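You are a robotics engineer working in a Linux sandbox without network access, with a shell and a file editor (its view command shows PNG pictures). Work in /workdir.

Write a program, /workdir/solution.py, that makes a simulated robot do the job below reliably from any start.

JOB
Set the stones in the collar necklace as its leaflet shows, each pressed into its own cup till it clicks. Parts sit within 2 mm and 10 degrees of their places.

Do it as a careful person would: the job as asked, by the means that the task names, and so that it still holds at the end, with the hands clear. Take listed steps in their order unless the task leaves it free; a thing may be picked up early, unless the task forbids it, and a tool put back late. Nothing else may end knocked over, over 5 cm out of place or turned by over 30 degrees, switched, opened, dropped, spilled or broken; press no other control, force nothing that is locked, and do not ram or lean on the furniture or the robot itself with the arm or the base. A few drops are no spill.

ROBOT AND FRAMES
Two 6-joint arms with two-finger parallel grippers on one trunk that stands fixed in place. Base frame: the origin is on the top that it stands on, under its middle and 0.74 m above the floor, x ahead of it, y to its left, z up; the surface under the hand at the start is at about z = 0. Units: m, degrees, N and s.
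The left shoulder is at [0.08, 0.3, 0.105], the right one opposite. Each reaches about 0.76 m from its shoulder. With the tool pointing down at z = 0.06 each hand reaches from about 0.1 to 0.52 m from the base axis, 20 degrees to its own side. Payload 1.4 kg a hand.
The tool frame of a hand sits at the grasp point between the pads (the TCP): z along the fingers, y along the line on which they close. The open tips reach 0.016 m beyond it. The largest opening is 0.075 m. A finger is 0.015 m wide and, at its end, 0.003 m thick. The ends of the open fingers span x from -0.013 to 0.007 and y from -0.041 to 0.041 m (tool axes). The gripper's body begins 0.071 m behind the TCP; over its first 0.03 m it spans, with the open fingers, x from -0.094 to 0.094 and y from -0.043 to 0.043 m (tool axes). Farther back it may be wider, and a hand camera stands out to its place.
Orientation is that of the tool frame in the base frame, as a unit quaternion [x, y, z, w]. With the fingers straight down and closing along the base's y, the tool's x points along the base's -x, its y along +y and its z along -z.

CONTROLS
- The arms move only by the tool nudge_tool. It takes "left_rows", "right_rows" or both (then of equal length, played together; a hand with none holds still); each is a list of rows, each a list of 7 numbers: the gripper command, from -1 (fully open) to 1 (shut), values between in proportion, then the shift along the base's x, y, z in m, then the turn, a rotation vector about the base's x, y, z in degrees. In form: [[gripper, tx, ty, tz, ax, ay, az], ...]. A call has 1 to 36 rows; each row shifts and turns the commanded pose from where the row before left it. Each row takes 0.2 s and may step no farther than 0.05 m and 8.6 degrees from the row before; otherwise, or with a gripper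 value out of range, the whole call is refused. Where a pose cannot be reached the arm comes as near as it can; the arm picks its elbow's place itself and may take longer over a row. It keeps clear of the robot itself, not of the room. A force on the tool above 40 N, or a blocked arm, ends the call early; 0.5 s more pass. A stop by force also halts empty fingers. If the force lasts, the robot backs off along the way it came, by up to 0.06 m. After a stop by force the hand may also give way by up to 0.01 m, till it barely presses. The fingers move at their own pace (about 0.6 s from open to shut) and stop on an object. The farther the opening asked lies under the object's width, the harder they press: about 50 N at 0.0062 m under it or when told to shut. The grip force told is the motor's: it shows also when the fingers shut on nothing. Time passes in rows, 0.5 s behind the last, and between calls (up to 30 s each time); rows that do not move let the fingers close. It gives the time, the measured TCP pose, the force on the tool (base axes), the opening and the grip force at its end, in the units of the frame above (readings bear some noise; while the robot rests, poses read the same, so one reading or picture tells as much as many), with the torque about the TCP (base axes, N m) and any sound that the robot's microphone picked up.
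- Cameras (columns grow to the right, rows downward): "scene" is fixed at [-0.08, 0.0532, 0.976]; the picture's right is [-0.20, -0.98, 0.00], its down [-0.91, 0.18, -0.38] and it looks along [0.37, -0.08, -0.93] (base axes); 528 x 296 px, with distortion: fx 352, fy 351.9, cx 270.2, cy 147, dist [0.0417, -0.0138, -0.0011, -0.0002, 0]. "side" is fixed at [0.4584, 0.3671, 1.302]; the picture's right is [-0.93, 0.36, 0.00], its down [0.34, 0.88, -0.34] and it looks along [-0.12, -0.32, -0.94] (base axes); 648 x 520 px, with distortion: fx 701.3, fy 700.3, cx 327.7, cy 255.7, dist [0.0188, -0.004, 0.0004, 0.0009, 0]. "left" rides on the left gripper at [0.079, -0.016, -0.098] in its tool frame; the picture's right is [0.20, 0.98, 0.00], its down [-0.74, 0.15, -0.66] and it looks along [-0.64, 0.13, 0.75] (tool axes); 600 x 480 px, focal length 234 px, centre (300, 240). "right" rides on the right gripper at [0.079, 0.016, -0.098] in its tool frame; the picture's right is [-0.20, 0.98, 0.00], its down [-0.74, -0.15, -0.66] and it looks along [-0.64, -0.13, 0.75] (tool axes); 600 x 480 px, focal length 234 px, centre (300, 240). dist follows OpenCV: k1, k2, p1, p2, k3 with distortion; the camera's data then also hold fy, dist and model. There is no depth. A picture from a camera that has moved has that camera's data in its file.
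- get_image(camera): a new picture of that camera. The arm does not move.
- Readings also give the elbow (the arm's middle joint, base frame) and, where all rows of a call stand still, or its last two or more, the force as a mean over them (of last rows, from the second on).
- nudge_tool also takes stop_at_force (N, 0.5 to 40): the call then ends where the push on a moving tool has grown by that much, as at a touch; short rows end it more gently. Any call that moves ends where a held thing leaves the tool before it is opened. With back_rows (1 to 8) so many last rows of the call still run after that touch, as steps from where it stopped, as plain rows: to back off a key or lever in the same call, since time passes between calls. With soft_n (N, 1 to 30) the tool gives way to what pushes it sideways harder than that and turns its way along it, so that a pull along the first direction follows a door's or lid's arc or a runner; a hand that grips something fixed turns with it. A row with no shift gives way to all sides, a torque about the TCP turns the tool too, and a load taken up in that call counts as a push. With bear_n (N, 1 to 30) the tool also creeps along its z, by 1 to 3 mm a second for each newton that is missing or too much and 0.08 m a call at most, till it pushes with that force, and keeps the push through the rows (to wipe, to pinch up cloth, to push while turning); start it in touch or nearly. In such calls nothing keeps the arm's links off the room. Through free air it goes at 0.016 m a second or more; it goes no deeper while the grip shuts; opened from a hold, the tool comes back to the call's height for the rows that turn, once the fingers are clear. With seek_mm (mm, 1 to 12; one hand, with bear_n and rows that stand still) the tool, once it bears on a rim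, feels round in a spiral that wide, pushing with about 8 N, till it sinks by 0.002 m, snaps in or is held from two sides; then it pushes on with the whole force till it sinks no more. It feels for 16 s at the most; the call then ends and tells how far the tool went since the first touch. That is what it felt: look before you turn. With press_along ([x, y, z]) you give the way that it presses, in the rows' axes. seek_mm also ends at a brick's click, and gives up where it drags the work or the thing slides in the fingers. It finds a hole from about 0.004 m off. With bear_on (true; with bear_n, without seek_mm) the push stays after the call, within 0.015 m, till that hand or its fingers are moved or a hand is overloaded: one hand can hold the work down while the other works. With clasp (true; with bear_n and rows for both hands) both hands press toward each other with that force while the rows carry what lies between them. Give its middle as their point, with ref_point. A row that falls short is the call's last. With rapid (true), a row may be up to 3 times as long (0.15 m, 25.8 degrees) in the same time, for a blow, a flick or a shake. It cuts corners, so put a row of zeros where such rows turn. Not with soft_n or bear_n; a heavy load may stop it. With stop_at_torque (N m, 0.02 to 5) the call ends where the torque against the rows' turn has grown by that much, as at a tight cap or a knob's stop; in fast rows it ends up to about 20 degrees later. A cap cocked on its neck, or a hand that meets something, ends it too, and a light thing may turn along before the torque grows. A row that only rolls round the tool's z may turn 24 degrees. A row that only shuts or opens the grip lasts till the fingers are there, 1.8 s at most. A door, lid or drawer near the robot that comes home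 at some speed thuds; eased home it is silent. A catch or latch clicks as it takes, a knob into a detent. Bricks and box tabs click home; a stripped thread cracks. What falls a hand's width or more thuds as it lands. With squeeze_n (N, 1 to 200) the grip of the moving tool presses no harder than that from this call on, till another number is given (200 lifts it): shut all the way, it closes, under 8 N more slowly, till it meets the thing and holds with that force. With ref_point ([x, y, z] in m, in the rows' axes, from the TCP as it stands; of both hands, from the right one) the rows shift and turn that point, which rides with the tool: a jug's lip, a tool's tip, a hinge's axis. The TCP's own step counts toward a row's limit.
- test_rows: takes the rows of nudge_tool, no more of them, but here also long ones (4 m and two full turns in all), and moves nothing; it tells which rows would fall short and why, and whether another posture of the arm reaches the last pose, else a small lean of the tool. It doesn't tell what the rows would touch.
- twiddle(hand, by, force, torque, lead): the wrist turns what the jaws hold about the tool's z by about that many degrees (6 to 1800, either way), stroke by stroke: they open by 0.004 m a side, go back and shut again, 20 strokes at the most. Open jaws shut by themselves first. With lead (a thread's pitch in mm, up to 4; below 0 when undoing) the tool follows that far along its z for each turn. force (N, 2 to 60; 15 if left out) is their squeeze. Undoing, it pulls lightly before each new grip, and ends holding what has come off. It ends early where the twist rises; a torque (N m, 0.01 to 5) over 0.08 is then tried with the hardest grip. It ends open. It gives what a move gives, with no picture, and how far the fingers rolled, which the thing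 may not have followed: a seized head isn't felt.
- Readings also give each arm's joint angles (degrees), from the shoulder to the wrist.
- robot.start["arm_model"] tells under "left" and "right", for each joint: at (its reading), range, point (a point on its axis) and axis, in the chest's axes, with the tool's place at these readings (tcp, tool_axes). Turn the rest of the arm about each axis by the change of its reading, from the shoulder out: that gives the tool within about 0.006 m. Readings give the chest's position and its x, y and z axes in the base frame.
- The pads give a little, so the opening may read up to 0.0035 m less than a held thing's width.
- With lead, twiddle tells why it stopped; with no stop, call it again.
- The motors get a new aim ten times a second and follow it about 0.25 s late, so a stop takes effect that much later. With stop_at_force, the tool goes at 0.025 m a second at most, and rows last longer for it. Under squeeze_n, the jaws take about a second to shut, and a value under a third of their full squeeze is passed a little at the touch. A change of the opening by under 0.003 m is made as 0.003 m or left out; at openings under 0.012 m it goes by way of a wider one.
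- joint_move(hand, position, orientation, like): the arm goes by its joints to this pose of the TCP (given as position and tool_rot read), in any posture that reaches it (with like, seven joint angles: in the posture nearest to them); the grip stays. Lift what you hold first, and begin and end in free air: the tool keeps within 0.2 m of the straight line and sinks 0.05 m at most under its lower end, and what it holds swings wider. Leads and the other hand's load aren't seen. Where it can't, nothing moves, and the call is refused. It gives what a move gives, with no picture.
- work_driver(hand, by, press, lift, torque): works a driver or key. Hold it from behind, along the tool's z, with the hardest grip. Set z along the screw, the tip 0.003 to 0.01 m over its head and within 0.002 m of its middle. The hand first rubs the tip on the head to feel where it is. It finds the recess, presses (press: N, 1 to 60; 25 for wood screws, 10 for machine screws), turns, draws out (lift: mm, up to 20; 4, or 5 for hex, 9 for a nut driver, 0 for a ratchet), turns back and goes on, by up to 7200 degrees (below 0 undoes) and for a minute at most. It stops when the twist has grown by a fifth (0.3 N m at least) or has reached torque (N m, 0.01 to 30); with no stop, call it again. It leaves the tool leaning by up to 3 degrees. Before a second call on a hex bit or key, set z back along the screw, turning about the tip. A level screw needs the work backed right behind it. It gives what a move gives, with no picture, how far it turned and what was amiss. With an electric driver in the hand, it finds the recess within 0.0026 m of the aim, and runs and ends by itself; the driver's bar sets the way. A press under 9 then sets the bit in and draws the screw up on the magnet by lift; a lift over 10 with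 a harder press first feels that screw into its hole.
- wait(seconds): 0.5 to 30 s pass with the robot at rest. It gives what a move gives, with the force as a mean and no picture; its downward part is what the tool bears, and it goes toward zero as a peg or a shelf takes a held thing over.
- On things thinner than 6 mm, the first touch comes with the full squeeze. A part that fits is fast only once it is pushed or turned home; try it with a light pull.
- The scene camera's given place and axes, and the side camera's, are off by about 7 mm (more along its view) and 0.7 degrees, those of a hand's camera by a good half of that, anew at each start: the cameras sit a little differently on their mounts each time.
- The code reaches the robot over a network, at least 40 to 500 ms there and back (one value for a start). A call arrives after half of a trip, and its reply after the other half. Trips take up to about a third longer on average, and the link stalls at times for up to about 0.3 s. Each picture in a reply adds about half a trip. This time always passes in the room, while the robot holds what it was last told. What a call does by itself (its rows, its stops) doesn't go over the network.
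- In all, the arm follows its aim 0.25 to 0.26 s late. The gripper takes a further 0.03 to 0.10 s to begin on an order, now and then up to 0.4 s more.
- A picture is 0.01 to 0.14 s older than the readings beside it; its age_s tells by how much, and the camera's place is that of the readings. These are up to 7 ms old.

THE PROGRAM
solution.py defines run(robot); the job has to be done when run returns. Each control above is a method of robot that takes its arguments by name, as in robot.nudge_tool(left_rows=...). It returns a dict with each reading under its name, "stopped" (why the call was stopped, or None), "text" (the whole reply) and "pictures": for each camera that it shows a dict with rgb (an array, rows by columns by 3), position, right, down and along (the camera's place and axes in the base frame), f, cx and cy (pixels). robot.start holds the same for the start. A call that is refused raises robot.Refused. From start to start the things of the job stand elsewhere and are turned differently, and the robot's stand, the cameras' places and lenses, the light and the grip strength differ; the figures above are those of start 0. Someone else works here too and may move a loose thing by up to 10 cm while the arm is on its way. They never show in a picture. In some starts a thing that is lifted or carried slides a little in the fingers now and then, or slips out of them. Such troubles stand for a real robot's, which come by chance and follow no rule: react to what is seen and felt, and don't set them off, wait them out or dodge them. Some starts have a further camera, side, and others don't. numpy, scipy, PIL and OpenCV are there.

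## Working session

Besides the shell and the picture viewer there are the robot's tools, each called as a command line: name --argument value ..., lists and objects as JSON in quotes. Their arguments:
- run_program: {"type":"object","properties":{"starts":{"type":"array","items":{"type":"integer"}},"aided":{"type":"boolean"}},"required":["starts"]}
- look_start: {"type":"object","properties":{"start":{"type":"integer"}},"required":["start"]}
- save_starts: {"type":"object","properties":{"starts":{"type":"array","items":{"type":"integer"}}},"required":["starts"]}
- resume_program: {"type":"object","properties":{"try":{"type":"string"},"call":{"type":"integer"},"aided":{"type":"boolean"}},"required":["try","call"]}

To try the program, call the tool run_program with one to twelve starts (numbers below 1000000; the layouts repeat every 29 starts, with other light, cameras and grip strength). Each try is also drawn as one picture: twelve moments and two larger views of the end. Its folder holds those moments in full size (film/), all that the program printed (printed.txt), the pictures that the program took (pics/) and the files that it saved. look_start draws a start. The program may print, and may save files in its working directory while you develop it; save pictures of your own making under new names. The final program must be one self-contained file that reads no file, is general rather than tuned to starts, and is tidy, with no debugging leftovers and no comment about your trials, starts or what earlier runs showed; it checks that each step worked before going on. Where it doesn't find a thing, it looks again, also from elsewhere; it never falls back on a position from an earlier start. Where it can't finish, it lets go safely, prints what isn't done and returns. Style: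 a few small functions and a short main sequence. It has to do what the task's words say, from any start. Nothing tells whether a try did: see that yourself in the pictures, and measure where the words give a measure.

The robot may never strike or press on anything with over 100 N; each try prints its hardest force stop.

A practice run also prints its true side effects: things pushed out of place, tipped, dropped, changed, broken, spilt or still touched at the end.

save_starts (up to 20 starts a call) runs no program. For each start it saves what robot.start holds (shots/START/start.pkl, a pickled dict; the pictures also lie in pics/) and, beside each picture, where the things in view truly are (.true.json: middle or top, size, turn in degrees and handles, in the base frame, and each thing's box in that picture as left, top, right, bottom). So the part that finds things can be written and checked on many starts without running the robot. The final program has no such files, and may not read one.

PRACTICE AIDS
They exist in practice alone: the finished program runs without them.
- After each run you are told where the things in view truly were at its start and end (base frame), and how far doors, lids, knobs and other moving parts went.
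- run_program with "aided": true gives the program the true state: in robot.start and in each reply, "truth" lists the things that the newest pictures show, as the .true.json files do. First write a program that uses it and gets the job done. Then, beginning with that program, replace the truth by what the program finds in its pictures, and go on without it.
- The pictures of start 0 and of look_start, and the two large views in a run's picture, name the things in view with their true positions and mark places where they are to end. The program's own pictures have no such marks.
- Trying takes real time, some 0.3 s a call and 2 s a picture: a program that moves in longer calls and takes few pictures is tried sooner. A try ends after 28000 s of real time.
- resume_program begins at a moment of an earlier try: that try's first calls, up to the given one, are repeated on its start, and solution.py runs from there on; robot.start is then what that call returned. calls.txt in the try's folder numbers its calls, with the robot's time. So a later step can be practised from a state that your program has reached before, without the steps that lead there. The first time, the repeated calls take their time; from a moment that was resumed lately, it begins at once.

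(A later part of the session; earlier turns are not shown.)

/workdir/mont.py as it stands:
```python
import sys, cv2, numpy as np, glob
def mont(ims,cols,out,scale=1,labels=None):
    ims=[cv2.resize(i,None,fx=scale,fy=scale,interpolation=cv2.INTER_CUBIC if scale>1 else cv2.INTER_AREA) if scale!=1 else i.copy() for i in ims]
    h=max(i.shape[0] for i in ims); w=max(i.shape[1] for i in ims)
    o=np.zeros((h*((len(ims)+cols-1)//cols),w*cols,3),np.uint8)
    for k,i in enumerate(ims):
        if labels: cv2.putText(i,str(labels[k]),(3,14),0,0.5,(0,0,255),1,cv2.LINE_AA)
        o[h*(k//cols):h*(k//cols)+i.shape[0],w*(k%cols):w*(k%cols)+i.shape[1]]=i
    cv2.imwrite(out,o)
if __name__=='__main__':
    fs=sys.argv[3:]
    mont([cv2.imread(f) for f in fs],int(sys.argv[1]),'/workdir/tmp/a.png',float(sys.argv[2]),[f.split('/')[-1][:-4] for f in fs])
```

View /workdir/tmp/a.png

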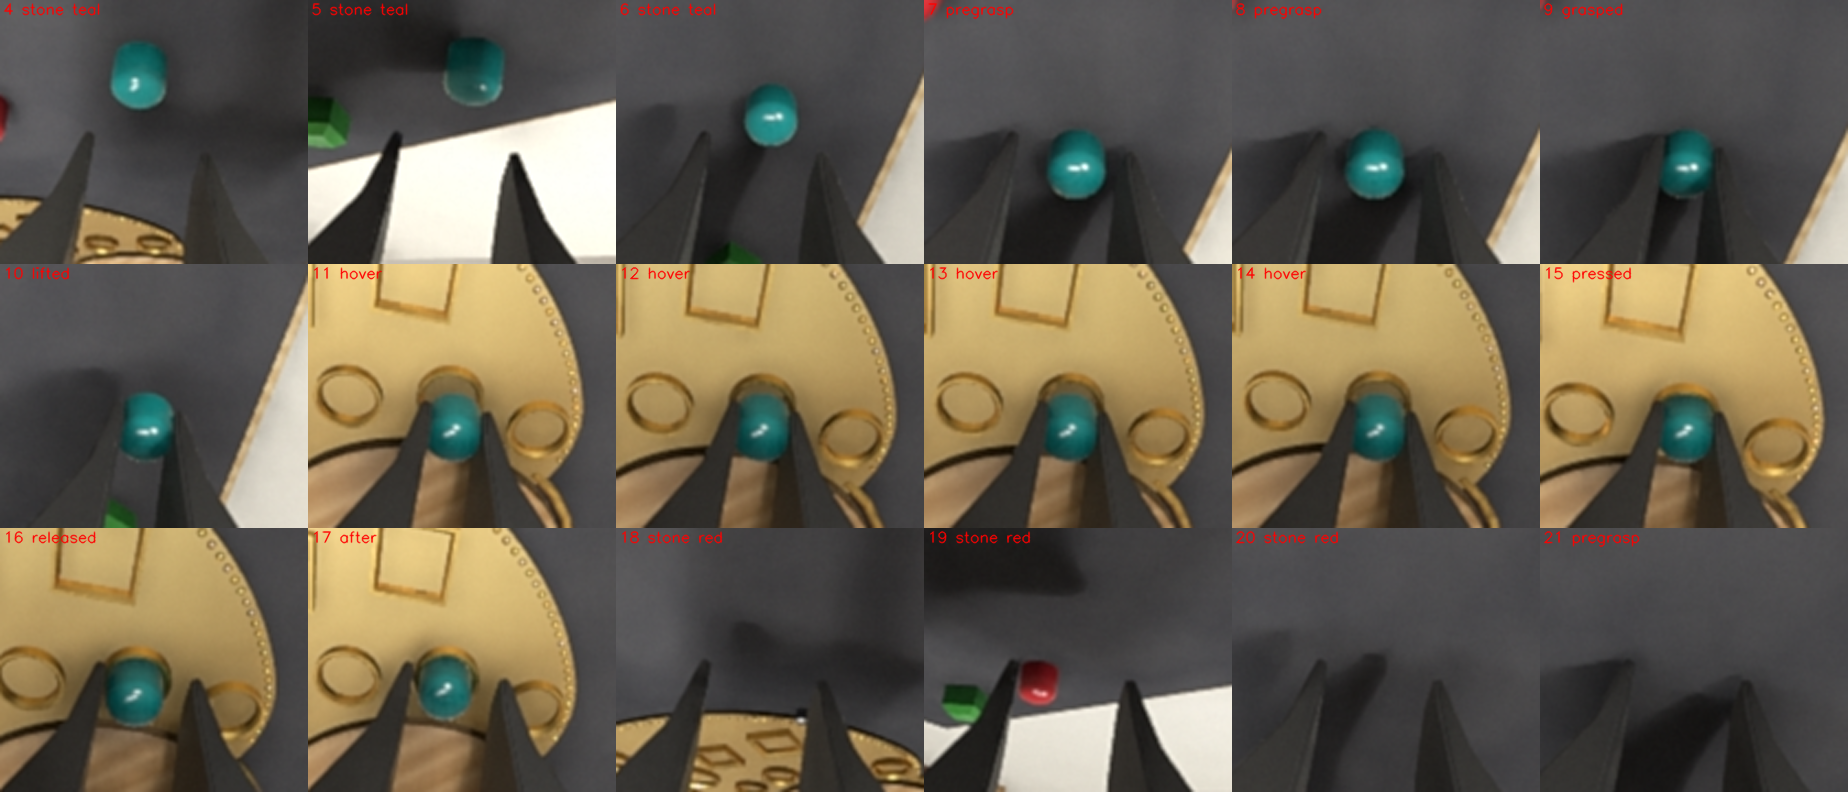

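```bash
cd /workdir && wc -l *.py && cat core.py
```

```text
  112 ba.py
  510 core.py
   34 dev.py
   31 errm.py
   19 errm2.py
   26 fingerba.py
   48 fingerba2.py
   42 kin.py
   12 mont.py
    9 plot.py
    7 show.py
   23 solution.py
   10 tl.py
   28 vis.py
   45 xdev.py
  956 total
import cv2
import numpy as np
from scipy.interpolate import CubicSpline
from scipy.spatial.transform import Rotation

MM = 1e-3
UP = np.array([0.0, 0.0, 1.0])


# ---------------------------------------------------------------- geometry

def rot(vector):
    return Rotation.from_rotvec(vector).as_matrix()


def frame(R=None, p=(0, 0, 0)):
    T = np.eye(4)
    T[:3, :3], T[:3, 3] = (np.eye(3) if R is None else R), p
    return T


def small(x):
    """The pose given by a shift and a rotation vector."""
    return frame(rot(x[3:6]), x[:3])


def inv(T):
    return frame(T[:3, :3].T, -T[:3, :3].T @ T[:3, 3])


def apply(T, points):
    return np.asarray(points) @ T[:3, :3].T + T[:3, 3]


def gap(A, B):
    """Shift and rotation vector that lead from pose B to pose A."""
    return np.r_[A[:3, 3] - B[:3, 3], Rotation.from_matrix(A[:3, :3] @ B[:3, :3].T).as_rotvec()]


def moved(T, shift=(0, 0, 0), turn=(0, 0, 0)):
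    return frame(rot(turn) @ T[:3, :3], T[:3, 3] + shift)


def unit(v):
    return v / np.maximum(np.linalg.norm(v, axis=-1, keepdims=True), 1e-12)


def circle(degrees):
    a = np.radians(degrees)
    return np.stack([np.cos(a), np.sin(a)], -1)


def at_height(points, z):
    return np.c_[points, np.broadcast_to(z, len(points))]


def pointing(p, yaw, tilt=0.0):
    """A tool pose, fingers down; tilt swings them toward the heading yaw, away from the camera."""
    R = Rotation.from_euler('ZY', [yaw, -tilt], degrees=True).as_matrix()
    return frame(R @ np.diag([-1.0, 1.0, -1.0]), p)


# ---------------------------------------------------------------- the kit
# Poses are in the board's frame: origin on the table under its middle, x toward the leaflet.

BOARD_HALF = np.array([140, 260]) * MM
MAT_HALF = BOARD_HALF - 4.2 * MM
MAT_Z, PLATE_Z, RIM_Z = 10 * MM, 13.45 * MM, 17.15 * MM
NECK = np.array([62 * MM, 0.0])
DISC_RADIUS = 58.4 * MM
PLATE_MIDDLE = np.array([-27 * MM, 0.0])
PLATE_RADII = np.array([88.94, 88.22, 86.68, 85.07, 84.07, 84.17, 85.37,
                        87.54, 90.43, 93.81, 97.5, 101.43, 105.47]) * MM      # every 10 degrees

# The leaflet's steps: colour, and the cup's distance and bearing from the neck's middle.
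LEAFLET = [
    [('teal', 78, 0), ('red', 78, 23), ('red', 78, -23), ('teal', 78, 46), ('teal', 78, -46),
     ('white', 78, 69), ('white', 78, -69)],
    [('purple', 116, 19), ('purple', 116, -19), ('green', 114, 38), ('green', 114, -38)],
    [('pink', 161, 0), ('blue', 115, 0)],
]
CUT = dict(white='round', teal='round', red='round', green='square', purple='square', blue='oval', pink='drop')


def cup_place(distance, bearing):
    return NECK - distance * MM * circle(-bearing)


def girdle(cut):
    """Points along a stone's outline as it sits in its cup, and their outward normals."""
    if cut == 'round':
        normals = circle(np.arange(0, 360, 15))
        return 8 * MM * normals, normals
    if cut == 'oval':
        ring = circle(np.arange(0, 360, 11.25))
        return ring * [15 * MM, 11 * MM], unit(ring / [15, 11])
    if cut == 'square':
        normals = circle(np.repeat([45, 135, 225, 315], 5))
        along = np.tile(np.linspace(-5, 5, 5), 4)[:, None] * normals[:, ::-1] * [-1, 1]
        return (8.5 * normals + along) * MM, normals
    normals = circle(np.r_[[60] * 4, np.linspace(60, 300, 17), [300] * 4])
    along = np.r_[-12, -9, -6, -3, [0] * 17, 3, 6, 9, 12][:, None] * normals[:, ::-1] * [-1, 1]
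    return (9.5 * normals + along) * MM, normals


def plate_outline():
    knots = np.arange(-120, 121, 10)
    radius = CubicSpline(knots, np.r_[PLATE_RADII[:0:-1], PLATE_RADII])
    bearings = np.arange(-118, 119, 2)
    points = PLATE_MIDDLE - radius(bearings)[:, None] * circle(bearings)
    return points, unit(np.gradient(points, axis=0)[:, ::-1] * [1, -1])


def kit_edges():
    """Edges of board and collar: point, way toward the dark side, facing, dark band's height, on the collar?"""
    parts = []

    def add(points, z, darker, facing=0, band=0.0, on_collar=1):
        darker = np.broadcast_to(darker, points.shape)
        parts.append(np.c_[at_height(points, z), at_height(darker, 0), [[facing, band, on_collar]] * len(points)])

    for colour, *place in sum(LEAFLET, []):
        points, normals = girdle(CUT[colour])
        inner = cup_place(*place) + points + 0.27 * MM * normals
        add(inner, PLATE_Z, normals, -1, 3 * MM)
        add(inner + 2 * MM * normals, PLATE_Z, -normals, -1, 4 * MM)
        add(inner + 2 * MM * normals, RIM_Z, normals, 1, 4 * MM)
    points, normals = plate_outline()
    add(points, PLATE_Z, normals)
    normals = circle(np.linspace(110, 250, 40))
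    add(NECK + DISC_RADIUS * normals, RIM_Z, normals, on_collar=0)
    for normal, count in (([1, 0], 70), ([-1, 0], 70), ([0, 1], 40), ([0, -1], 40)):
        along = np.linspace(-0.95, 0.95, count)[:, None] * np.abs(normal[::-1])
        add((normal + along) * MAT_HALF, MAT_Z, -np.array(normal), on_collar=0)
    return np.vstack(parts)


EDGES = kit_edges()


# ---------------------------------------------------------------- pictures

FOCAL, CENTRE, SIZE = 234.0, np.array([299.5, 239.5]), np.array([600, 480])


def project(camera, points):
    """Pixels of points in a hand camera at the given pose."""
    local = apply(inv(camera), points)
    return local[..., :2] / np.maximum(local[..., 2:], 0.01) * FOCAL + CENTRE


def sample(image, pixels):
    u, v = pixels[..., 0].astype(np.float32), pixels[..., 1].astype(np.float32)
    return cv2.remap(image, u, v, cv2.INTER_CUBIC, borderMode=cv2.BORDER_REPLICATE)


def in_view(hidden, pixels):
    inside = ((pixels > 3) & (pixels < SIZE - 4)).all(-1)
    u, v = np.clip(pixels, 0, SIZE - 1).astype(int).T
    return inside & (hidden[v, u] == 0)


def find_steps(image, pixels, normals, reach):
    """How far along each normal the image falls most steeply, and by how much."""
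    t = np.arange(-reach - 1, reach + 1.01, 0.5)
    line = pixels[:, None] + t[None, :, None] * normals[:, None]
    profile = sum(sample(image, line + k * normals[:, None, ::-1] * [1, -1]) for k in (-1, 0, 1)) / 3
    fall = profile[:, :-2] - profile[:, 2:]
    k, i = np.argmax(fall[:, 1:-1], 1) + 1, np.arange(len(pixels))
    a, b, c = fall[i, k - 1], fall[i, k], fall[i, k + 1]
    offset = t[k + 1] + 0.5 * np.clip(0.5 * (a - c) / np.minimum(a - 2 * b + c, -1e-6), -0.5, 0.5)
    return offset, np.where((b >= a) & (b >= c), b, 0)


def picture_pose(picture):
    R = np.array([picture['right'], picture['down'], picture['along']]).T
    return frame(Rotation.from_matrix(R).as_matrix(), picture['position'])


def from_above(picture, points):
    """The colours that any camera's picture shows at base-frame points; zero outside it."""
    local = apply(inv(picture_pose(picture)), points)
    ray = local[..., :2] / np.maximum(local[..., 2:], 1e-3)
    ray *= 1 + picture.get('dist', [0])[0] * (ray ** 2).sum(-1, keepdims=True)
    u, v = np.moveaxis(ray * picture['f'] + [picture['cx'], picture['cy']], -1, 0).astype(np.float32)
    return cv2.remap(cv2.blur(picture['rgb'], (3, 3)), u, v, cv2.INTER_LINEAR).astype(np.float32)


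def find_board(pictures):
    """The board's rough pose in the base frame: where a gold patch lies amid a dark oblong."""
    cell = 4 * MM
    grid = np.stack(np.meshgrid(np.arange(-0.05, 0.8, cell), np.arange(-0.7, 0.7, cell), [MAT_Z], indexing='ij'), -1)
    grid, gold, dark = grid[:, :, 0], 0, 0
    for picture in pictures:
        rgb = from_above(picture, grid)
        level = rgb.mean(2) / np.percentile(picture['rgb'].mean(2), 90)
        warmth = (rgb[..., 0] - rgb[..., 2]) / (rgb.sum(2) + 1)
        gold = gold + ((warmth > 0.14) & (level > 0.45)).astype(np.float32)
        dark = dark + ((warmth < 0.1) & (level > 0.05) & (level < 0.5)).astype(np.float32)
    offsets = np.stack(np.meshgrid(*[np.arange(-80, 81) * cell] * 2, indexing='ij'), -1)
    best = (-np.inf, None)
    for yaw in np.radians(np.arange(-30, 31, 2)):
        local = offsets @ rot(yaw * UP)[:2, :2]
        collar = (np.linalg.norm(local - PLATE_MIDDLE, axis=2) < 0.088) | (np.linalg.norm(local - NECK, axis=2) < 0.06)
        board = (np.abs(local) < MAT_HALF).all(2)
        around = (np.abs(local) < MAT_HALF + 0.025).all(2) & ~board
        mat = board & ~collar
        score = (cv2.filter2D(gold, -1, 3 * collar - mat.astype(np.float32))
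                 + cv2.filter2D(dark, -1, mat.astype(np.float32) - collar - 2 * around))
        k = np.unravel_index(np.argmax(score), score.shape)
        if score[k] > best[0]:
            best = (score[k], frame(rot(yaw * UP), grid[k] * [1, 1, 0]))
    return best[1]


# ---------------------------------------------------------------- an arm's joints

JOINTS = [0, 1, 3, 4, 5, 6]


class Chain:
    """An arm's nominal kinematics in the base frame."""

    def __init__(self, start, side):
        model, chest = start['arm_model'][side], np.array(start['chest position'])
        self.home = np.radians(model['at'])[JOINTS]
        self.limits = np.radians(model['range'])[JOINTS]
        self.points = np.array(model['point'])[JOINTS] + chest
        self.axes = unit(np.array(model['axis'])[JOINTS])
        self.tool = frame(Rotation.from_matrix(np.array(model['tool_axes']).T).as_matrix(), model['tcp'] + chest)

    def links(self, q):
        """The tool's pose, and a point and direction of each joint's axis."""
        R, p, points, axes = np.eye(3), np.zeros(3), np.empty((6, 3)), np.empty((6, 3))
        for j, turn in enumerate(rot(self.axes * (q - self.home)[:, None])):
            points[j], axes[j] = R @ self.points[j] + p, R @ self.axes[j]
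            R = R @ turn
            p = points[j] - R @ self.points[j]
        return frame(R, p) @ self.tool, points, axes

    def pose(self, q):
        return self.links(q)[0]

    def solve(self, target, q):
        """The joint angles near q that give the target, or None."""
        for _ in range(25):
            pose, points, axes = self.links(q)
            error = gap(target, pose)
            if np.abs(error).max() < 1e-5:
                return q
            J = np.c_[np.cross(axes, pose[:3, 3] - points), axes].T
            step = np.linalg.solve(J.T @ J + 1e-6 * np.eye(6), J.T @ error)
            q = q + step * min(1, 0.6 / np.abs(step).max())
        return None

    def margin(self, q):
        """Degrees to the nearest joint limit."""
        return -99 if q is None else np.degrees(np.minimum(q - self.limits[:, 0], self.limits[:, 1] - q).min())

    def levers(self, q):
        """The lever arms of the hand's weight about the joints."""
        pose, points, axes = self.links(q)
        arm = apply(pose, [-0.04, 0, -0.11]) - points
        return arm[:, 0] * axes[:, 1] - arm[:, 1] * axes[:, 0]


# ---------------------------------------------------------------- where a hand truly is

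BASE, OFFSET, SAG, MOUNT, PLAY, COLLAR = (slice(0, 6), slice(6, 12), slice(12, 18), slice(18, 24),
                                          slice(24, 30), slice(30, 33))
PLAY_SPREAD = np.radians([0.2, 0.12, 0.12, 0.18, 0.18, 0.12])
PRIOR_SPREAD = np.r_[0.008, 0.008, 0.002, np.radians([0.15, 0.15, 1.5]), np.radians([1.5] * 6),
                     np.radians([0.1, 2, 2, 8, 8, 0.1]), [4 * MM] * 3, np.radians([0.5] * 3),
                     PLAY_SPREAD, 0.3 * MM, 0.3 * MM, np.radians(0.2)]
# A finger's tip, kink and root in the tool frame, from the pad's plane: inner front, outer front, inner back corner.
FINGER = np.array([[[6.2, -0.2, 15.38], [6.2, 2.68, 15.38], [-5.37, -0.26, 15.38]],
                   [[6.2, 0.8, -11.73], [6.21, 7.47, -11.73], [-29.55, 0.86, -11.73]],
                   [[6.5, 2.9, -45.0], [6.54, 21.21, -45.0], [-60.56, 3.23, -45.0]]]) * MM


def finger(side, opening):
    return (FINGER + [0, opening / 2, 0]) * [1, side, 1]


def finger_edges(mount, opening):
    """Points on the fingers' outline in the tool frame, and their image normals toward the dark."""
    points, normals = [], []
    for side in (1, -1):
        tip, kink, root = finger(side, opening)
        lines = [(tip[1], kink[1], 10), (kink[1], root[1], 12), (tip[0], tip[1], 3)]
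        if side * mount[1, 3] < opening / 2 - 4 * MM:
            lines += [(kink[2], tip[2], 8), (root[2], kink[2], 10)]
        for a, b, count in lines:
            t = np.linspace(0.15, 0.85, count) if count > 3 else np.full(count, 0.5)
            way = unit(np.diff(project(mount, np.array([a, b])), axis=0))
            points.append(a + t[:, None] * (b - a))
            normals.append(np.repeat(way[:, ::-1] * [-side, side], count, 0))
    return np.vstack(points), np.vstack(normals)


class Calibration:
    """Learns from pictures how an arm's readings relate to the board: a Kalman filter over edge offsets."""

    def __init__(self, chain, board, mount):
        self.chain, self.nominal_base, self.nominal_mount = chain, inv(board), mount
        self.x, self.P = np.zeros(len(PRIOR_SPREAD)), np.diag(PRIOR_SPREAD ** 2)
        self.lever_at_home = chain.levers(chain.home)

    def slack(self, q, x):
        return x[OFFSET] + x[SAG] * (self.chain.levers(q) - self.lever_at_home) + x[PLAY]

    def base(self, x):
        return small(x[BASE]) @ self.nominal_base

    def tool(self, q, x):
        return self.base(x) @ self.chain.pose(q + self.slack(q, x))

    def mount(self, x):
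        return self.nominal_mount @ small(x[MOUNT])

    def camera(self, q, x):
        return self.tool(q, x) @ self.mount(x)

    @staticmethod
    def collar(x):
        return frame(rot(x[COLLAR][2] * UP), np.r_[x[COLLAR][:2], 0])

    def joints(self, target, q):
        """The readings at which the tool is truly at the target, or None."""
        q = self.chain.solve(inv(self.base(self.x)) @ target, q)
        return None if q is None else q - self.slack(q, self.x)

    def slopes(self, pose, x):
        """How a pose that depends on the state changes with it, in the pose's own axes."""
        back = inv(pose(x))
        return np.array([gap(back @ pose(x + 1e-6 * e), np.eye(4)) / 1e-6 for e in np.eye(len(x))]).T

    def update(self, measure, P, reach, noise):
        """Fits the state to what measure(x, reach) finds, narrowing the search. Gives the state and its spread."""
        x, weight = self.x.copy(), np.linalg.inv(P)
        for reach in [r for r in (24, 16, 10, 6, 4) if r < reach] + [2.5, 2, 1.5]:
            offsets, J = measure(x, reach)
            scale, step = max(reach / 4, 0.4), np.zeros_like(x)
            for _ in range(6):
                w = 1 / (1 + ((offsets - J @ step) / scale) ** 2) / (noise * scale) ** 2
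                H = weight + J.T * w @ J
                step = np.linalg.solve(H, J.T * w @ offsets - weight @ (x - self.x))
            x += step
        return x, np.linalg.inv(H), np.abs(offsets - J @ step)

    def see_fingers(self, grey, opening):
        def measure(x, reach):
            mount = self.mount(x)
            points, normals = finger_edges(mount, opening)
            offsets, falls = find_steps(np.log(grey + 20) if reach > 4 else grey, project(mount, points), normals, reach)
            J = pixel_slopes(mount, points, normals) @ self.slopes(self.mount, x)
            found = falls > (0.15 if reach > 4 else 15)
            return offsets[found], J[found]

        x, P, errors = self.update(measure, self.P, 25 if self.P[MOUNT, MOUNT][0, 0] > 4e-6 else 7, 1.5)
        if (errors < 0.5).sum() < 35:
            return False
        self.x, self.P = x, P
        return True

    def see_kit(self, grey, hidden, q, loaded=False):
        """Fits the pose of this picture. Gives the state for it and the number of edge points that agree."""
        P = self.P.copy()
        P[PLAY, PLAY] = np.diag((PLAY_SPREAD * (6 if loaded else 1)) ** 2)
        P[COLLAR, COLLAR] += np.diag((0.3 * PRIOR_SPREAD[COLLAR]) ** 2)
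        slopes = [self.slopes(lambda x: self.camera(q, x), self.x),
                  self.slopes(lambda x: inv(self.collar(x)) @ self.camera(q, x), self.x)]
        doubt = np.sqrt(np.diag(slopes[0] @ P @ slopes[0].T))
        expected = [0]

        def measure(x, reach):
            offsets, J, expected[0] = [np.zeros(0)], [np.zeros((0, len(x)))], 0
            camera = self.camera(q, x)
            for on_collar, pose in enumerate((camera, inv(self.collar(x)) @ camera)):
                points, normals = visible_edges(EDGES[EDGES[:, 8] == on_collar], pose, hidden, reach)
                if len(points):
                    pixels = project(pose, points)
                    offset, fall = find_steps(grey, pixels, normals, reach)
                    found = fall > 0.1 * (sample(grey, pixels[:, None])[:, 0] + 10)
                    offsets.append(offset[found])
                    J.append(pixel_slopes(pose, points[found], normals[found]) @ slopes[on_collar])
                    expected[0] += len(points)
            return np.concatenate(offsets), np.vstack(J)

        x, P, errors = self.update(measure, P, 4 * FOCAL * (doubt[:3].max() / 0.13 + doubt[3:].max()), 1.5)
        agreeing = int((errors < 0.4).sum())
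        if agreeing < max(12, 0.5 * expected[0]):
            return self.x.copy(), 0
        if not loaded:
            P[PLAY, :], P[:, PLAY] = 0, 0
            P[PLAY, PLAY] = np.diag(PLAY_SPREAD ** 2)
            self.x, self.P = x.copy(), P
            self.x[PLAY] = 0
        return x, agreeing


def pixel_slopes(camera, points, normals):
    """How far the points' pixels move along the normals per shift and turn of the camera."""
    local = apply(inv(camera), points)
    pull = FOCAL / local[:, 2:] * np.c_[normals, -(normals * local[:, :2]).sum(1) / local[:, 2]]
    return np.c_[-pull, np.cross(pull, local)]


def visible_edges(edges, camera, hidden, reach):
    """The edge points worth seeking in this view, and their image normals toward the dark."""
    points, darker, facing, band, on_collar = edges[:, :3], edges[:, 3:6], *edges[:, 6:].T
    pixels, sight = project(camera, points), camera[:3, 3] - points
    normals = unit(project(camera, points + 1e-4 * np.cross(darker, UP)) - pixels)[:, ::-1] * [1, -1]
    normals *= np.sign(((project(camera, points + 1e-4 * darker) - pixels) * normals).sum(1))[:, None]
    toward = (sight * darker).sum(1)
    width = np.abs(((project(camera, points + band[:, None] * UP) - pixels) * normals).sum(1))
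    wall = (facing * toward > 0) & (width > 2) & (reach < 3)
    outline = (facing == 0) & ((toward < 0) | (on_collar == 0) | (reach > 2))
    use = (wall | outline) & in_view(hidden, pixels) & (unit(sight)[:, 2] > 0.3) & (sight @ camera[:3, 2] < -0.03)
    return points[use], normals[use]


def hand_mask(mount, opening, grow=4):
    """The pixels that the gripper covers in its own camera."""
    mask = np.zeros(SIZE[::-1], np.uint8)
    body = np.array([[x, y, z] for x in (-0.09, 0.008) for y in (-0.068, 0.068) for z in (-0.06, -0.1)])
    parts = [body]
    for side in (1, -1):
        tip, kink, root = finger(side, opening)
        parts += [np.r_[tip, kink], np.r_[kink, root, root + [0, side * 0.007, -0.02]]]
    for part in parts:
        cv2.fillConvexPoly(mask, cv2.convexHull(np.rint(project(mount, part)).astype(np.int32)), 1)
    return cv2.dilate(mask, cv2.getStructuringElement(cv2.MORPH_ELLIPSE, (2 * grow + 1,) * 2))


def read_pose(reply, side):
    return frame(Rotation.from_quat(reply[side + '_tool_rot']).as_matrix(), reply[side + '_position'])


# ---------------------------------------------------------------- a hand

STICTION = np.radians([0.2, 0.7, 0.6, 0.4, 0.5, 0.4])
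WIDEST = 0.075


class View:
    """A hand camera's picture with the poses that go with it."""

    def __init__(self, rgb, tool, mount, collar, opening, agreeing):
        self.rgb, self.tool, self.mount, self.collar = rgb, tool, mount, collar
        self.camera, self.opening, self.agreeing = tool @ mount, opening, agreeing


class Hand:
    def __init__(self, robot, side):
        self.robot, self.side, self.reply = robot, side, robot.start
        self.chain = Chain(robot.start, side)
        self.aim = self.q = self.chain.home
        self.grip = -1.0
        self.calibration = None

    def reading(self, name):
        return self.reply[f'{self.side}_{name}']

    def play(self, path, rest=0, **options):
        """Runs through joint postures, a row each. Gives the last reply."""
        poses = [self.chain.pose(q) for q in [self.aim, *path]]
        steps = [gap(b, a) for a, b in zip(poses, poses[1:])] + [np.zeros(6)] * rest
        rows = [[self.grip, *step[:3].tolist(), *np.degrees(step[3:]).tolist()] for step in steps]
        for k in range(0, len(rows), 36):
            self.reply = self.robot.nudge_tool(**{self.side + '_rows': rows[k:k + 36]}, **options)
            if self.reply['stopped']:
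                break
        self.aim = path[-1] if len(path) else self.aim
        self.q = self.chain.solve(read_pose(self.reply, self.side), self.aim)
        if self.reply['stopped'] or 'bear_n' in options:
            self.aim = self.q
        return self.reply

    def between(self, a, b, step=0.03):
        """Postures evenly spaced from a to b."""
        d = gap(self.chain.pose(b), self.chain.pose(a))
        count = int(np.ceil(max(np.linalg.norm(d[:3]) / step, np.degrees(np.abs(b - a).sum()) / 18,
                                np.degrees(np.linalg.norm(d[3:])) / 6.5, 1)))
        return list(np.linspace(a, b, count + 1)[1:])

    def shiver(self, q, count=14):
        """A dying swing about q: it leaves the sticking joints near the middle of their friction."""
        pose, points, axes = self.chain.links(q)
        levers = np.cross(axes, pose[:3, 3] - points) * STICTION[:, None] * [1, 1, 2]
        signs = min(((1, 1, a, b, c, 1) for a in (1, -1) for b in (1, -1) for c in (1, -1)),
                    key=lambda s: np.linalg.norm(s @ levers))
        low, high = self.chain.limits.T
        return [np.clip(q + STICTION * signs * 2.2 * (1 - k / count) * (-1) ** k, low + 0.01, high - 0.01)
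                for k in range(count + 1)]

    def set_opening(self, opening):
        self.grip = float(np.clip(1 - 2 * opening / WIDEST, -1, 1))

    def pose(self):
        return self.calibration.tool(self.q, self.calibration.x)

    def picture(self):
        return self.robot.get_image(camera=self.side)['pictures'][self.side]

    def look(self, loaded=False, cover=()):
        rgb, opening, c = self.picture()['rgb'], self.reading('grip_width'), self.calibration
        hidden = hand_mask(c.mount(c.x), opening)
        x, agreeing = c.see_kit(rgb.mean(2, dtype=np.float32), hidden, self.q, loaded)
        return View(rgb, c.tool(self.q, x), c.mount(x), c.collar(x), opening, agreeing)
```

```bash
cd /workdir && cat xdev.py && cat solution.py && cat show.py tl.py && ls runs
```

```text
"dev helpers on top of core"
import pickle, core, time, atexit
from core import *
np.set_printoptions(linewidth=200,suppress=True,precision=1)
LOG=[]
_look=Hand.look
def look(self,*a,tag='',**k):
    v=_look(self,*a,**k); v.tag=tag; v.side=self.side; v.reply=self.reply; v.q=self.q; LOG.append(v); return v
Hand.look=look
def save(): pickle.dump(LOG,open('log.pkl','wb'))
def load(n,s=None):
    import glob
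    return pickle.load(open(glob.glob(f'/workdir/runs/{n:03d}_start{"*" if s is None else s}/log.pkl')[0],'rb'))
def go(h,T,shiver=False,step=0.03,**kw):
    q=h.calibration.joints(T,h.aim)
    if h.chain.margin(q)<0.5: print('unreachable',T[:3,3]*1000,h.chain.margin(q)); return None
    return h.play(h.between(h.aim,q,step)+(h.shiver(q) if shiver else []),**kw)
def setup(robot,sides=('left','right')):
    st=robot.start; B=find_board(list(st['pictures'].values())); H={}
    for side in sides:
        h=H[side]=Hand(robot,side); sg=1 if side=='left' else -1
        c=h.calibration=Calibration(h.chain,B,inv(read_pose(st,side))@picture_pose(st['pictures'][side]))
        b=inv(B)
        go(h,b@pointing([0.28,sg*0.25,0.11],-sg*30,10))
        go(h,b@pointing([0.14,sg*0.12,0.08],-sg*90,-5))
        for w in (0.075,0.03):
            h.set_opening(w); h.play([],rest=3); ok=c.see_fingers(h.picture()['rgb'].mean(2,dtype=np.float32),h.reading('grip_width'))
            if not ok: print('fingers?')
        n=[]
        for p,yaw,tilt in (([-0.05,sg*0.04,0.1],-sg*60,10),([0.0,sg*0.02,0.07],sg*20,10),([-0.02,0,0.08],-sg*110,25),([-0.02,sg*0.05,0.07],-sg*30,-10)):
            go(h,pointing(p,yaw,tilt)); n.append(h.look(tag='cal').agreeing)
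        print(side,n,c.mount(c.x)[:3,3]*1000,np.degrees(c.x[OFFSET]))
        go(h,pointing([-0.05,sg*0.25,0.1],0,10))
    return H
def things(robot):
    r=robot.get_image(camera='side')['truth']; return r
def settle(h,T,tol=0.8*MM,tries=4,quiet=False,tag=''):
    aimT=T
    for k in range(tries):
        go(h,aimT,shiver=True); v=h.look(tag=tag); e=gap(T,v.tool)
        if not quiet: print('  settle',e[:3]*1000,np.degrees(e[3:]),v.agreeing)
        if np.linalg.norm(e[:3])<tol: break
        aimT=moved(aimT,e[:3]*(1 if k==0 else 0.7),e[3:]*.7)
    return v
def extra(r): return {k:v for k,v in r.items() if not k.startswith(('left','right','chest')) and k not in('text','pictures','truth','time_s') and v is not None}
import sys; sys.path.insert(0,'/workdir')
from xdev import *
def run(robot):
    h=setup(robot,['left'])['left']; bc=np.array([0.36,0.03,0])
    for name,p,yaw,cup,cyaw,w in (('teal',[0.336,0.241],0,(78,46),-46,0.016),('red',[0.294,0.195],0,(78,23),-23,0.016),('purple',[0.225,0.193],11+45-90,(116,19),-45,0.017)):
        p=np.r_[p,0.01]-bc
        h.set_opening(0.03)
        for y,t in ((-80,25),(40,35),(0,0)):
            go(h,pointing(p+[0,0,0.06],yaw+y,t)); go(h,pointing(p+[0,0,0.04],yaw+y,t)); h.look(tag='stone '+name);go(h,pointing(p+[0,0,0.06],yaw+y,t))
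        G=pointing(p+[0,0,0.0154+0.0055],yaw)
        go(h,moved(G,[0,0,0.02])); v=settle(h,G,tag='pregrasp')
        h.set_opening(0); r=h.play([],rest=4); print('grip',h.reading('grip_width'),h.reading('gripper_force')); v=h.look(tag='grasped',loaded=True)
        held=inv(v.tool)@frame(None,p); held[1,3]=0; print('held',held[:3,3]*1000)
        go(h,moved(G,[0,0,0.04])); h.look(tag='lifted')
        C=pointing(np.r_[cup_place(*cup),RIM_Z+0.005],cyaw); C[:3,3]-=C[:3,:3]@held[:3,3]
        go(h,moved(C,[0,0,0.025])); v=settle(h,C,tag='hover')
        t0=h.reply['time_s']
        r=h.play([],rest=5,bear_n=25,seek_mm=3); print(extra(r),h.reading('wrist_force'),h.reading('grip_width'),r['time_s']-t0)
        v=h.look(tag='pressed',loaded=True); print('stone at',apply(v.tool,held[:3,3])*1000,cup_place(*cup)*1000,np.degrees(gap(v.tool,C)[3:]),v.agreeing)
        print([ (np.array(t['centre'])*1000-bc*1000,t['tilt'],t['yaw'],t['foot_top_z']) for t in things(robot) if t['name'].startswith(name) and abs(t['centre'][1]-0.08)<0.05])
        h.set_opening(w+0.008); r=h.play([],rest=3); print(extra(r)); h.look(tag='released',loaded=True)
        go(h,moved(C,[0,0,0.025])); print('cmd offset',gap(h.chain.pose(h.q),h.chain.pose(h.aim))[:3]*1000); h.look(tag='after'); h.aim=h.q
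    save()
from xdev import *
from mont import mont
import sys
def crop(v,half=(70,60),c=(300,205)): return v.rgb[c[1]-half[1]:c[1]+half[1],c[0]-half[0]:c[0]+half[0],::-1]
if __name__=='__main__':
    L=load(int(sys.argv[1]),sys.argv[2] if sys.argv[2]!='-' else None); a,b=int(sys.argv[3]),int(sys.argv[4])
    V=L[a:b]; mont([crop(v) for v in V],6,'/workdir/tmp/a.png',2.2,[f'{k+a} {v.tag}' for k,v in enumerate(V)])
import json, cv2, numpy as np, pickle
def truth(s):
    T={}
    for c in ['scene','side','left','right']:
        try:
            for t in json.load(open(f'/workdir/shots/{s}/pics/000_{c}.true.json'))['things']:
                T[(t['name'],tuple(t.get('centre',[])))]=t
        except FileNotFoundError: pass
    return list(T.values())
def start(s): return pickle.load(open(f'/workdir/shots/{s}/start.pkl','rb'))
002_start1
004_start0
005_start0
006_start0
007_start1
007_start12
007_start5
008_start12
009_start12
```

```bash
cd /workdir && cat runs/009_start12/printed.txt | cut -c1-600 | head -40; head -c 2500 shots/0/pics/000_scene.true.json; ls runs/009_start12 runs/009_start12/pics | head -40; tail -30 runs/009_start12/calls.txt | cut -c1-200
```

```text
unreachable [-20.  50.  70.] 0.3657023466429475
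left [340, 355, 475, 476] [  85.2  -15.  -104.8] [-0.1 -0.7  0.5 -2.  -1.4 -1. ]
  settle [-0.1  2.1 -0.1] [0.2 0.1 0.3] 117
  settle [ 0.1 -0.5 -0. ] [ 0.1 -0.1  0. ] 112
grip 0.0143 57.4
held [-0.2  0.  21.1]
  settle [-0.6 -0.3 -1. ] [ 0.1  0.4 -0.3] 411
  settle [0.3 0.2 2.3] [ 0.1 -0.2 -0. ] 417
  settle [0.7 0.2 1.3] [-0.  -0.3  0.1] 410
  settle [ 0.8 -0.1 -0.2] [-0.1 -0.2  0.1] 414
{'the left tool went since the first touch': [-0.0001, 0.0003, -0.0002]} [-2.8, 0.5, 9.3] 0.0143 18.700000000000003
stone at [ 9.6 55.6 12.4] [ 7.8 56.1] [-1.2 -2.  -0.1] 0
[(array([ 9., 56., 22.]), 2, -31.0, [0.014, 0.029])]
{}
cmd offset [ -2.5   4.6 -23. ]
  settle [-0.6  1.4  0.7] [ 0.4 -0.1  0. ] 246
  settle [-0.1  0.1  0. ] [ 0.1 -0.1  0.1] 241
grip 0.0 42.3
held [ 0.2  0.  20.9]
  settle [-2.9  0.3  1.7] [ 0.2 -0.1 -0.2] 407
  settle [ 0.5 -0.1  0.6] [-0.1 -0.2 -0.1] 390
{'the left tool went since the first touch': [-0.0001, -0.0001, 0.0]} [-3.8, 2.9, 9.1] 0.0 19.200000000000017
stone at [-9.4 29.6  8.7] [-9.8 30.5] [-0.7 -0.7 -0.5] 407
[]
{}
cmd offset [  1.5   0.1 -27.7]
  settle [ 16.7 -21.5 -18.3] [  2.8 -21.7  48.5] 26
  settle [ 26.7 -22.8 -21.5] [ -3.4 -13.6  16.1] 45
  settle [ 31.  -23.6 -21.1] [-5.  -8.9  5.4] 36
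  settle [ 39.9 -28.  -27.3] [ -6.2 -10.9   4.4] 28
grip 0.0047 58.0
held [-52.5   0.   34.7]
  settle [-11.3   9.1  11.5] [ 2.2  2.1 -0.2] 0
  settle [ 0.1 -0.6  1. ] [0.6 0.7 0. ] 0
  settle [-0.2  1.  -0.8] [0.2 0.5 0. ] 0
  settle [-0.   0.5  0.6] [0.1 0.  0.1] 0
{'the left tool went since the first touch': [-0.0001, 0.0001, -0.0004], 'stops so far': '1, the hardest at 46 N'} [-2.5, 0.2, 8.9] 0.0043 19.099999999999994
stone at [-47.7  37.2   5.1] [-47.7  37.8] [-0.8 -0.1 -0.4] 0
[]
{'stops so far': '1, the hardest at 46 N'}
{"time_s": 0.0, "things": [{"name": "teal round stone", "centre": [0.514, 0.127, 0.008], "size": [0.016, 0.016, 0.015], "yaw": 116.0, "tilt": 90, "foot_top_z": [-0.004, 0.019], "box": [208, 90, 214, 96]}, {"name": "teal round stone", "centre": [0.34, 0.184, 0.018], "size": [0.016, 0.016, 0.015], "yaw": 158.0, "tilt": 0, "foot_top_z": [0.01, 0.025], "box": [196, 142, 202, 149]}, {"name": "teal round stone", "centre": [0.412, -0.159, 0.018], "size": [0.016, 0.016, 0.015], "yaw": 24.0, "tilt": 0, "foot_top_z": [0.01, 0.025], "box": [304, 101, 310, 108]}, {"name": "red round stone", "centre": [0.496, 0.249, 0.008], "size": [0.016, 0.016, 0.015], "yaw": 73.0, "tilt": 0, "foot_top_z": [0.0, 0.015], "box": [170, 101, 175, 108]}, {"name": "red round stone", "centre": [0.509, -0.17, 0.008], "size": [0.016, 0.016, 0.015], "yaw": -71.0, "tilt": 0, "foot_top_z": [0.0, 0.015], "box": [300, 76, 306, 82]}, {"name": "white round stone", "centre": [0.177, -0.103, 0.008], "size": [0.016, 0.016, 0.015], "yaw": 74.0, "tilt": 0, "foot_top_z": [0.0, 0.015], "box": [304, 178, 310, 184]}, {"name": "white round stone", "centre": [0.411, 0.105, 0.018], "size": [0.016, 0.016, 0.015], "yaw": 113.0, "tilt": 0, "foot_top_z": [0.01, 0.025], "box": [220, 116, 225, 123]}, {"name":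 "purple square stone", "centre": [0.462, 0.193, 0.017], "size": [0.024, 0.024, 0.014], "yaw": 77.0, "tilt": 0, "foot_top_z": [0.01, 0.025], "box": [187, 105, 195, 114]}, {"name": "purple square stone", "centre": [0.222, 0.187, 0.017], "size": [0.024, 0.024, 0.014], "yaw": 44.0, "tilt": 0, "foot_top_z": [0.01, 0.025], "box": [199, 180, 207, 188]}, {"name": "green square stone", "centre": [0.168, -0.207, 0.007], "size": [0.024, 0.024, 0.014], "yaw": 168.0, "tilt": 0, "foot_top_z": [0.0, 0.015], "box": [339, 172, 348, 181]}, {"name": "green square stone", "centre": [0.469, 0.107, 0.017], "size": [0.024, 0.024, 0.014], "yaw": -6.0, "tilt": 0, "foot_top_z": [0.01, 0.025], "box": [215, 99, 223, 107]}, {"name": "blue oval stone", "centre": [0.247, 0.277, 0.008], "size": [0.022, 0.03, 0.015], "yaw": -116.0, "tilt": 0, "foot_top_z": [0.0, 0.015], "box": [166, 177, 175, 188]}, {"name": "pink drop stone", "centre": [0.186, -0.002, 0.008], "size": [0.019, 0.028, 0.015], "yaw": 118.0, "tilt": 0, "foot_top_z": [0.0, 0.015], "box": [267, 180, 274, 189]}, {"name": "teal t-shirt", "centre": [0.356, -0.562, 0.036], "corners": [[0.256, -0.633, 0.008], [0.305, -0.663, 0.008], [0.473, -0.515, 0.012], [0.4, -0.463, 0.006]], "top_z": runs/009_start12:
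calls.txt
film
film.png
log.pkl
pics
printed.txt
solution.py

runs/009_start12/pics:
000_left.json
000_left.png
000_right.json
000_right.png
000_scene.json
000_scene.png
000_side.json
000_side.png
005_left.json
005_left.png
007_left.json
007_left.png
010_left.json
010_left.png
012_left.json
012_left.png
015_left.json
015_left.png
016_left.json
016_left.png
021_left.json
021_left.png
027_left.json
027_left.png
031_left.json
031_left.png
036_left.json
036_left.png
039_left.json
039_left.png
96 181.8 s nudge_tool
97 182.7 s nudge_tool
98 186.6 s nudge_tool
99 186.8 s get_image
100 191.9 s nudge_tool
101 192.1 s get_image
102 196.6 s nudge_tool
103 196.9 s get_image
104 198.2 s nudge_tool
105 198.5 s get_image
106 200.3 s nudge_tool
107 200.6 s get_image
108 202.0 s nudge_tool
109 202.3 s get_image
110 203.9 s nudge_tool
111 207.8 s nudge_tool
112 208.1 s get_image
113 212.2 s nudge_tool
114 212.3 s get_image
115 216.4 s nudge_tool
116 216.7 s get_image
117 220.8 s nudge_tool
118 221.1 s get_image
119 239.9 s nudge_tool
120 240.1 s get_image
121 240.5 s get_image
122 242.1 s nudge_tool
123 242.3 s get_image
124 243.6 s nudge_tool
125 243.8 s get_image
```

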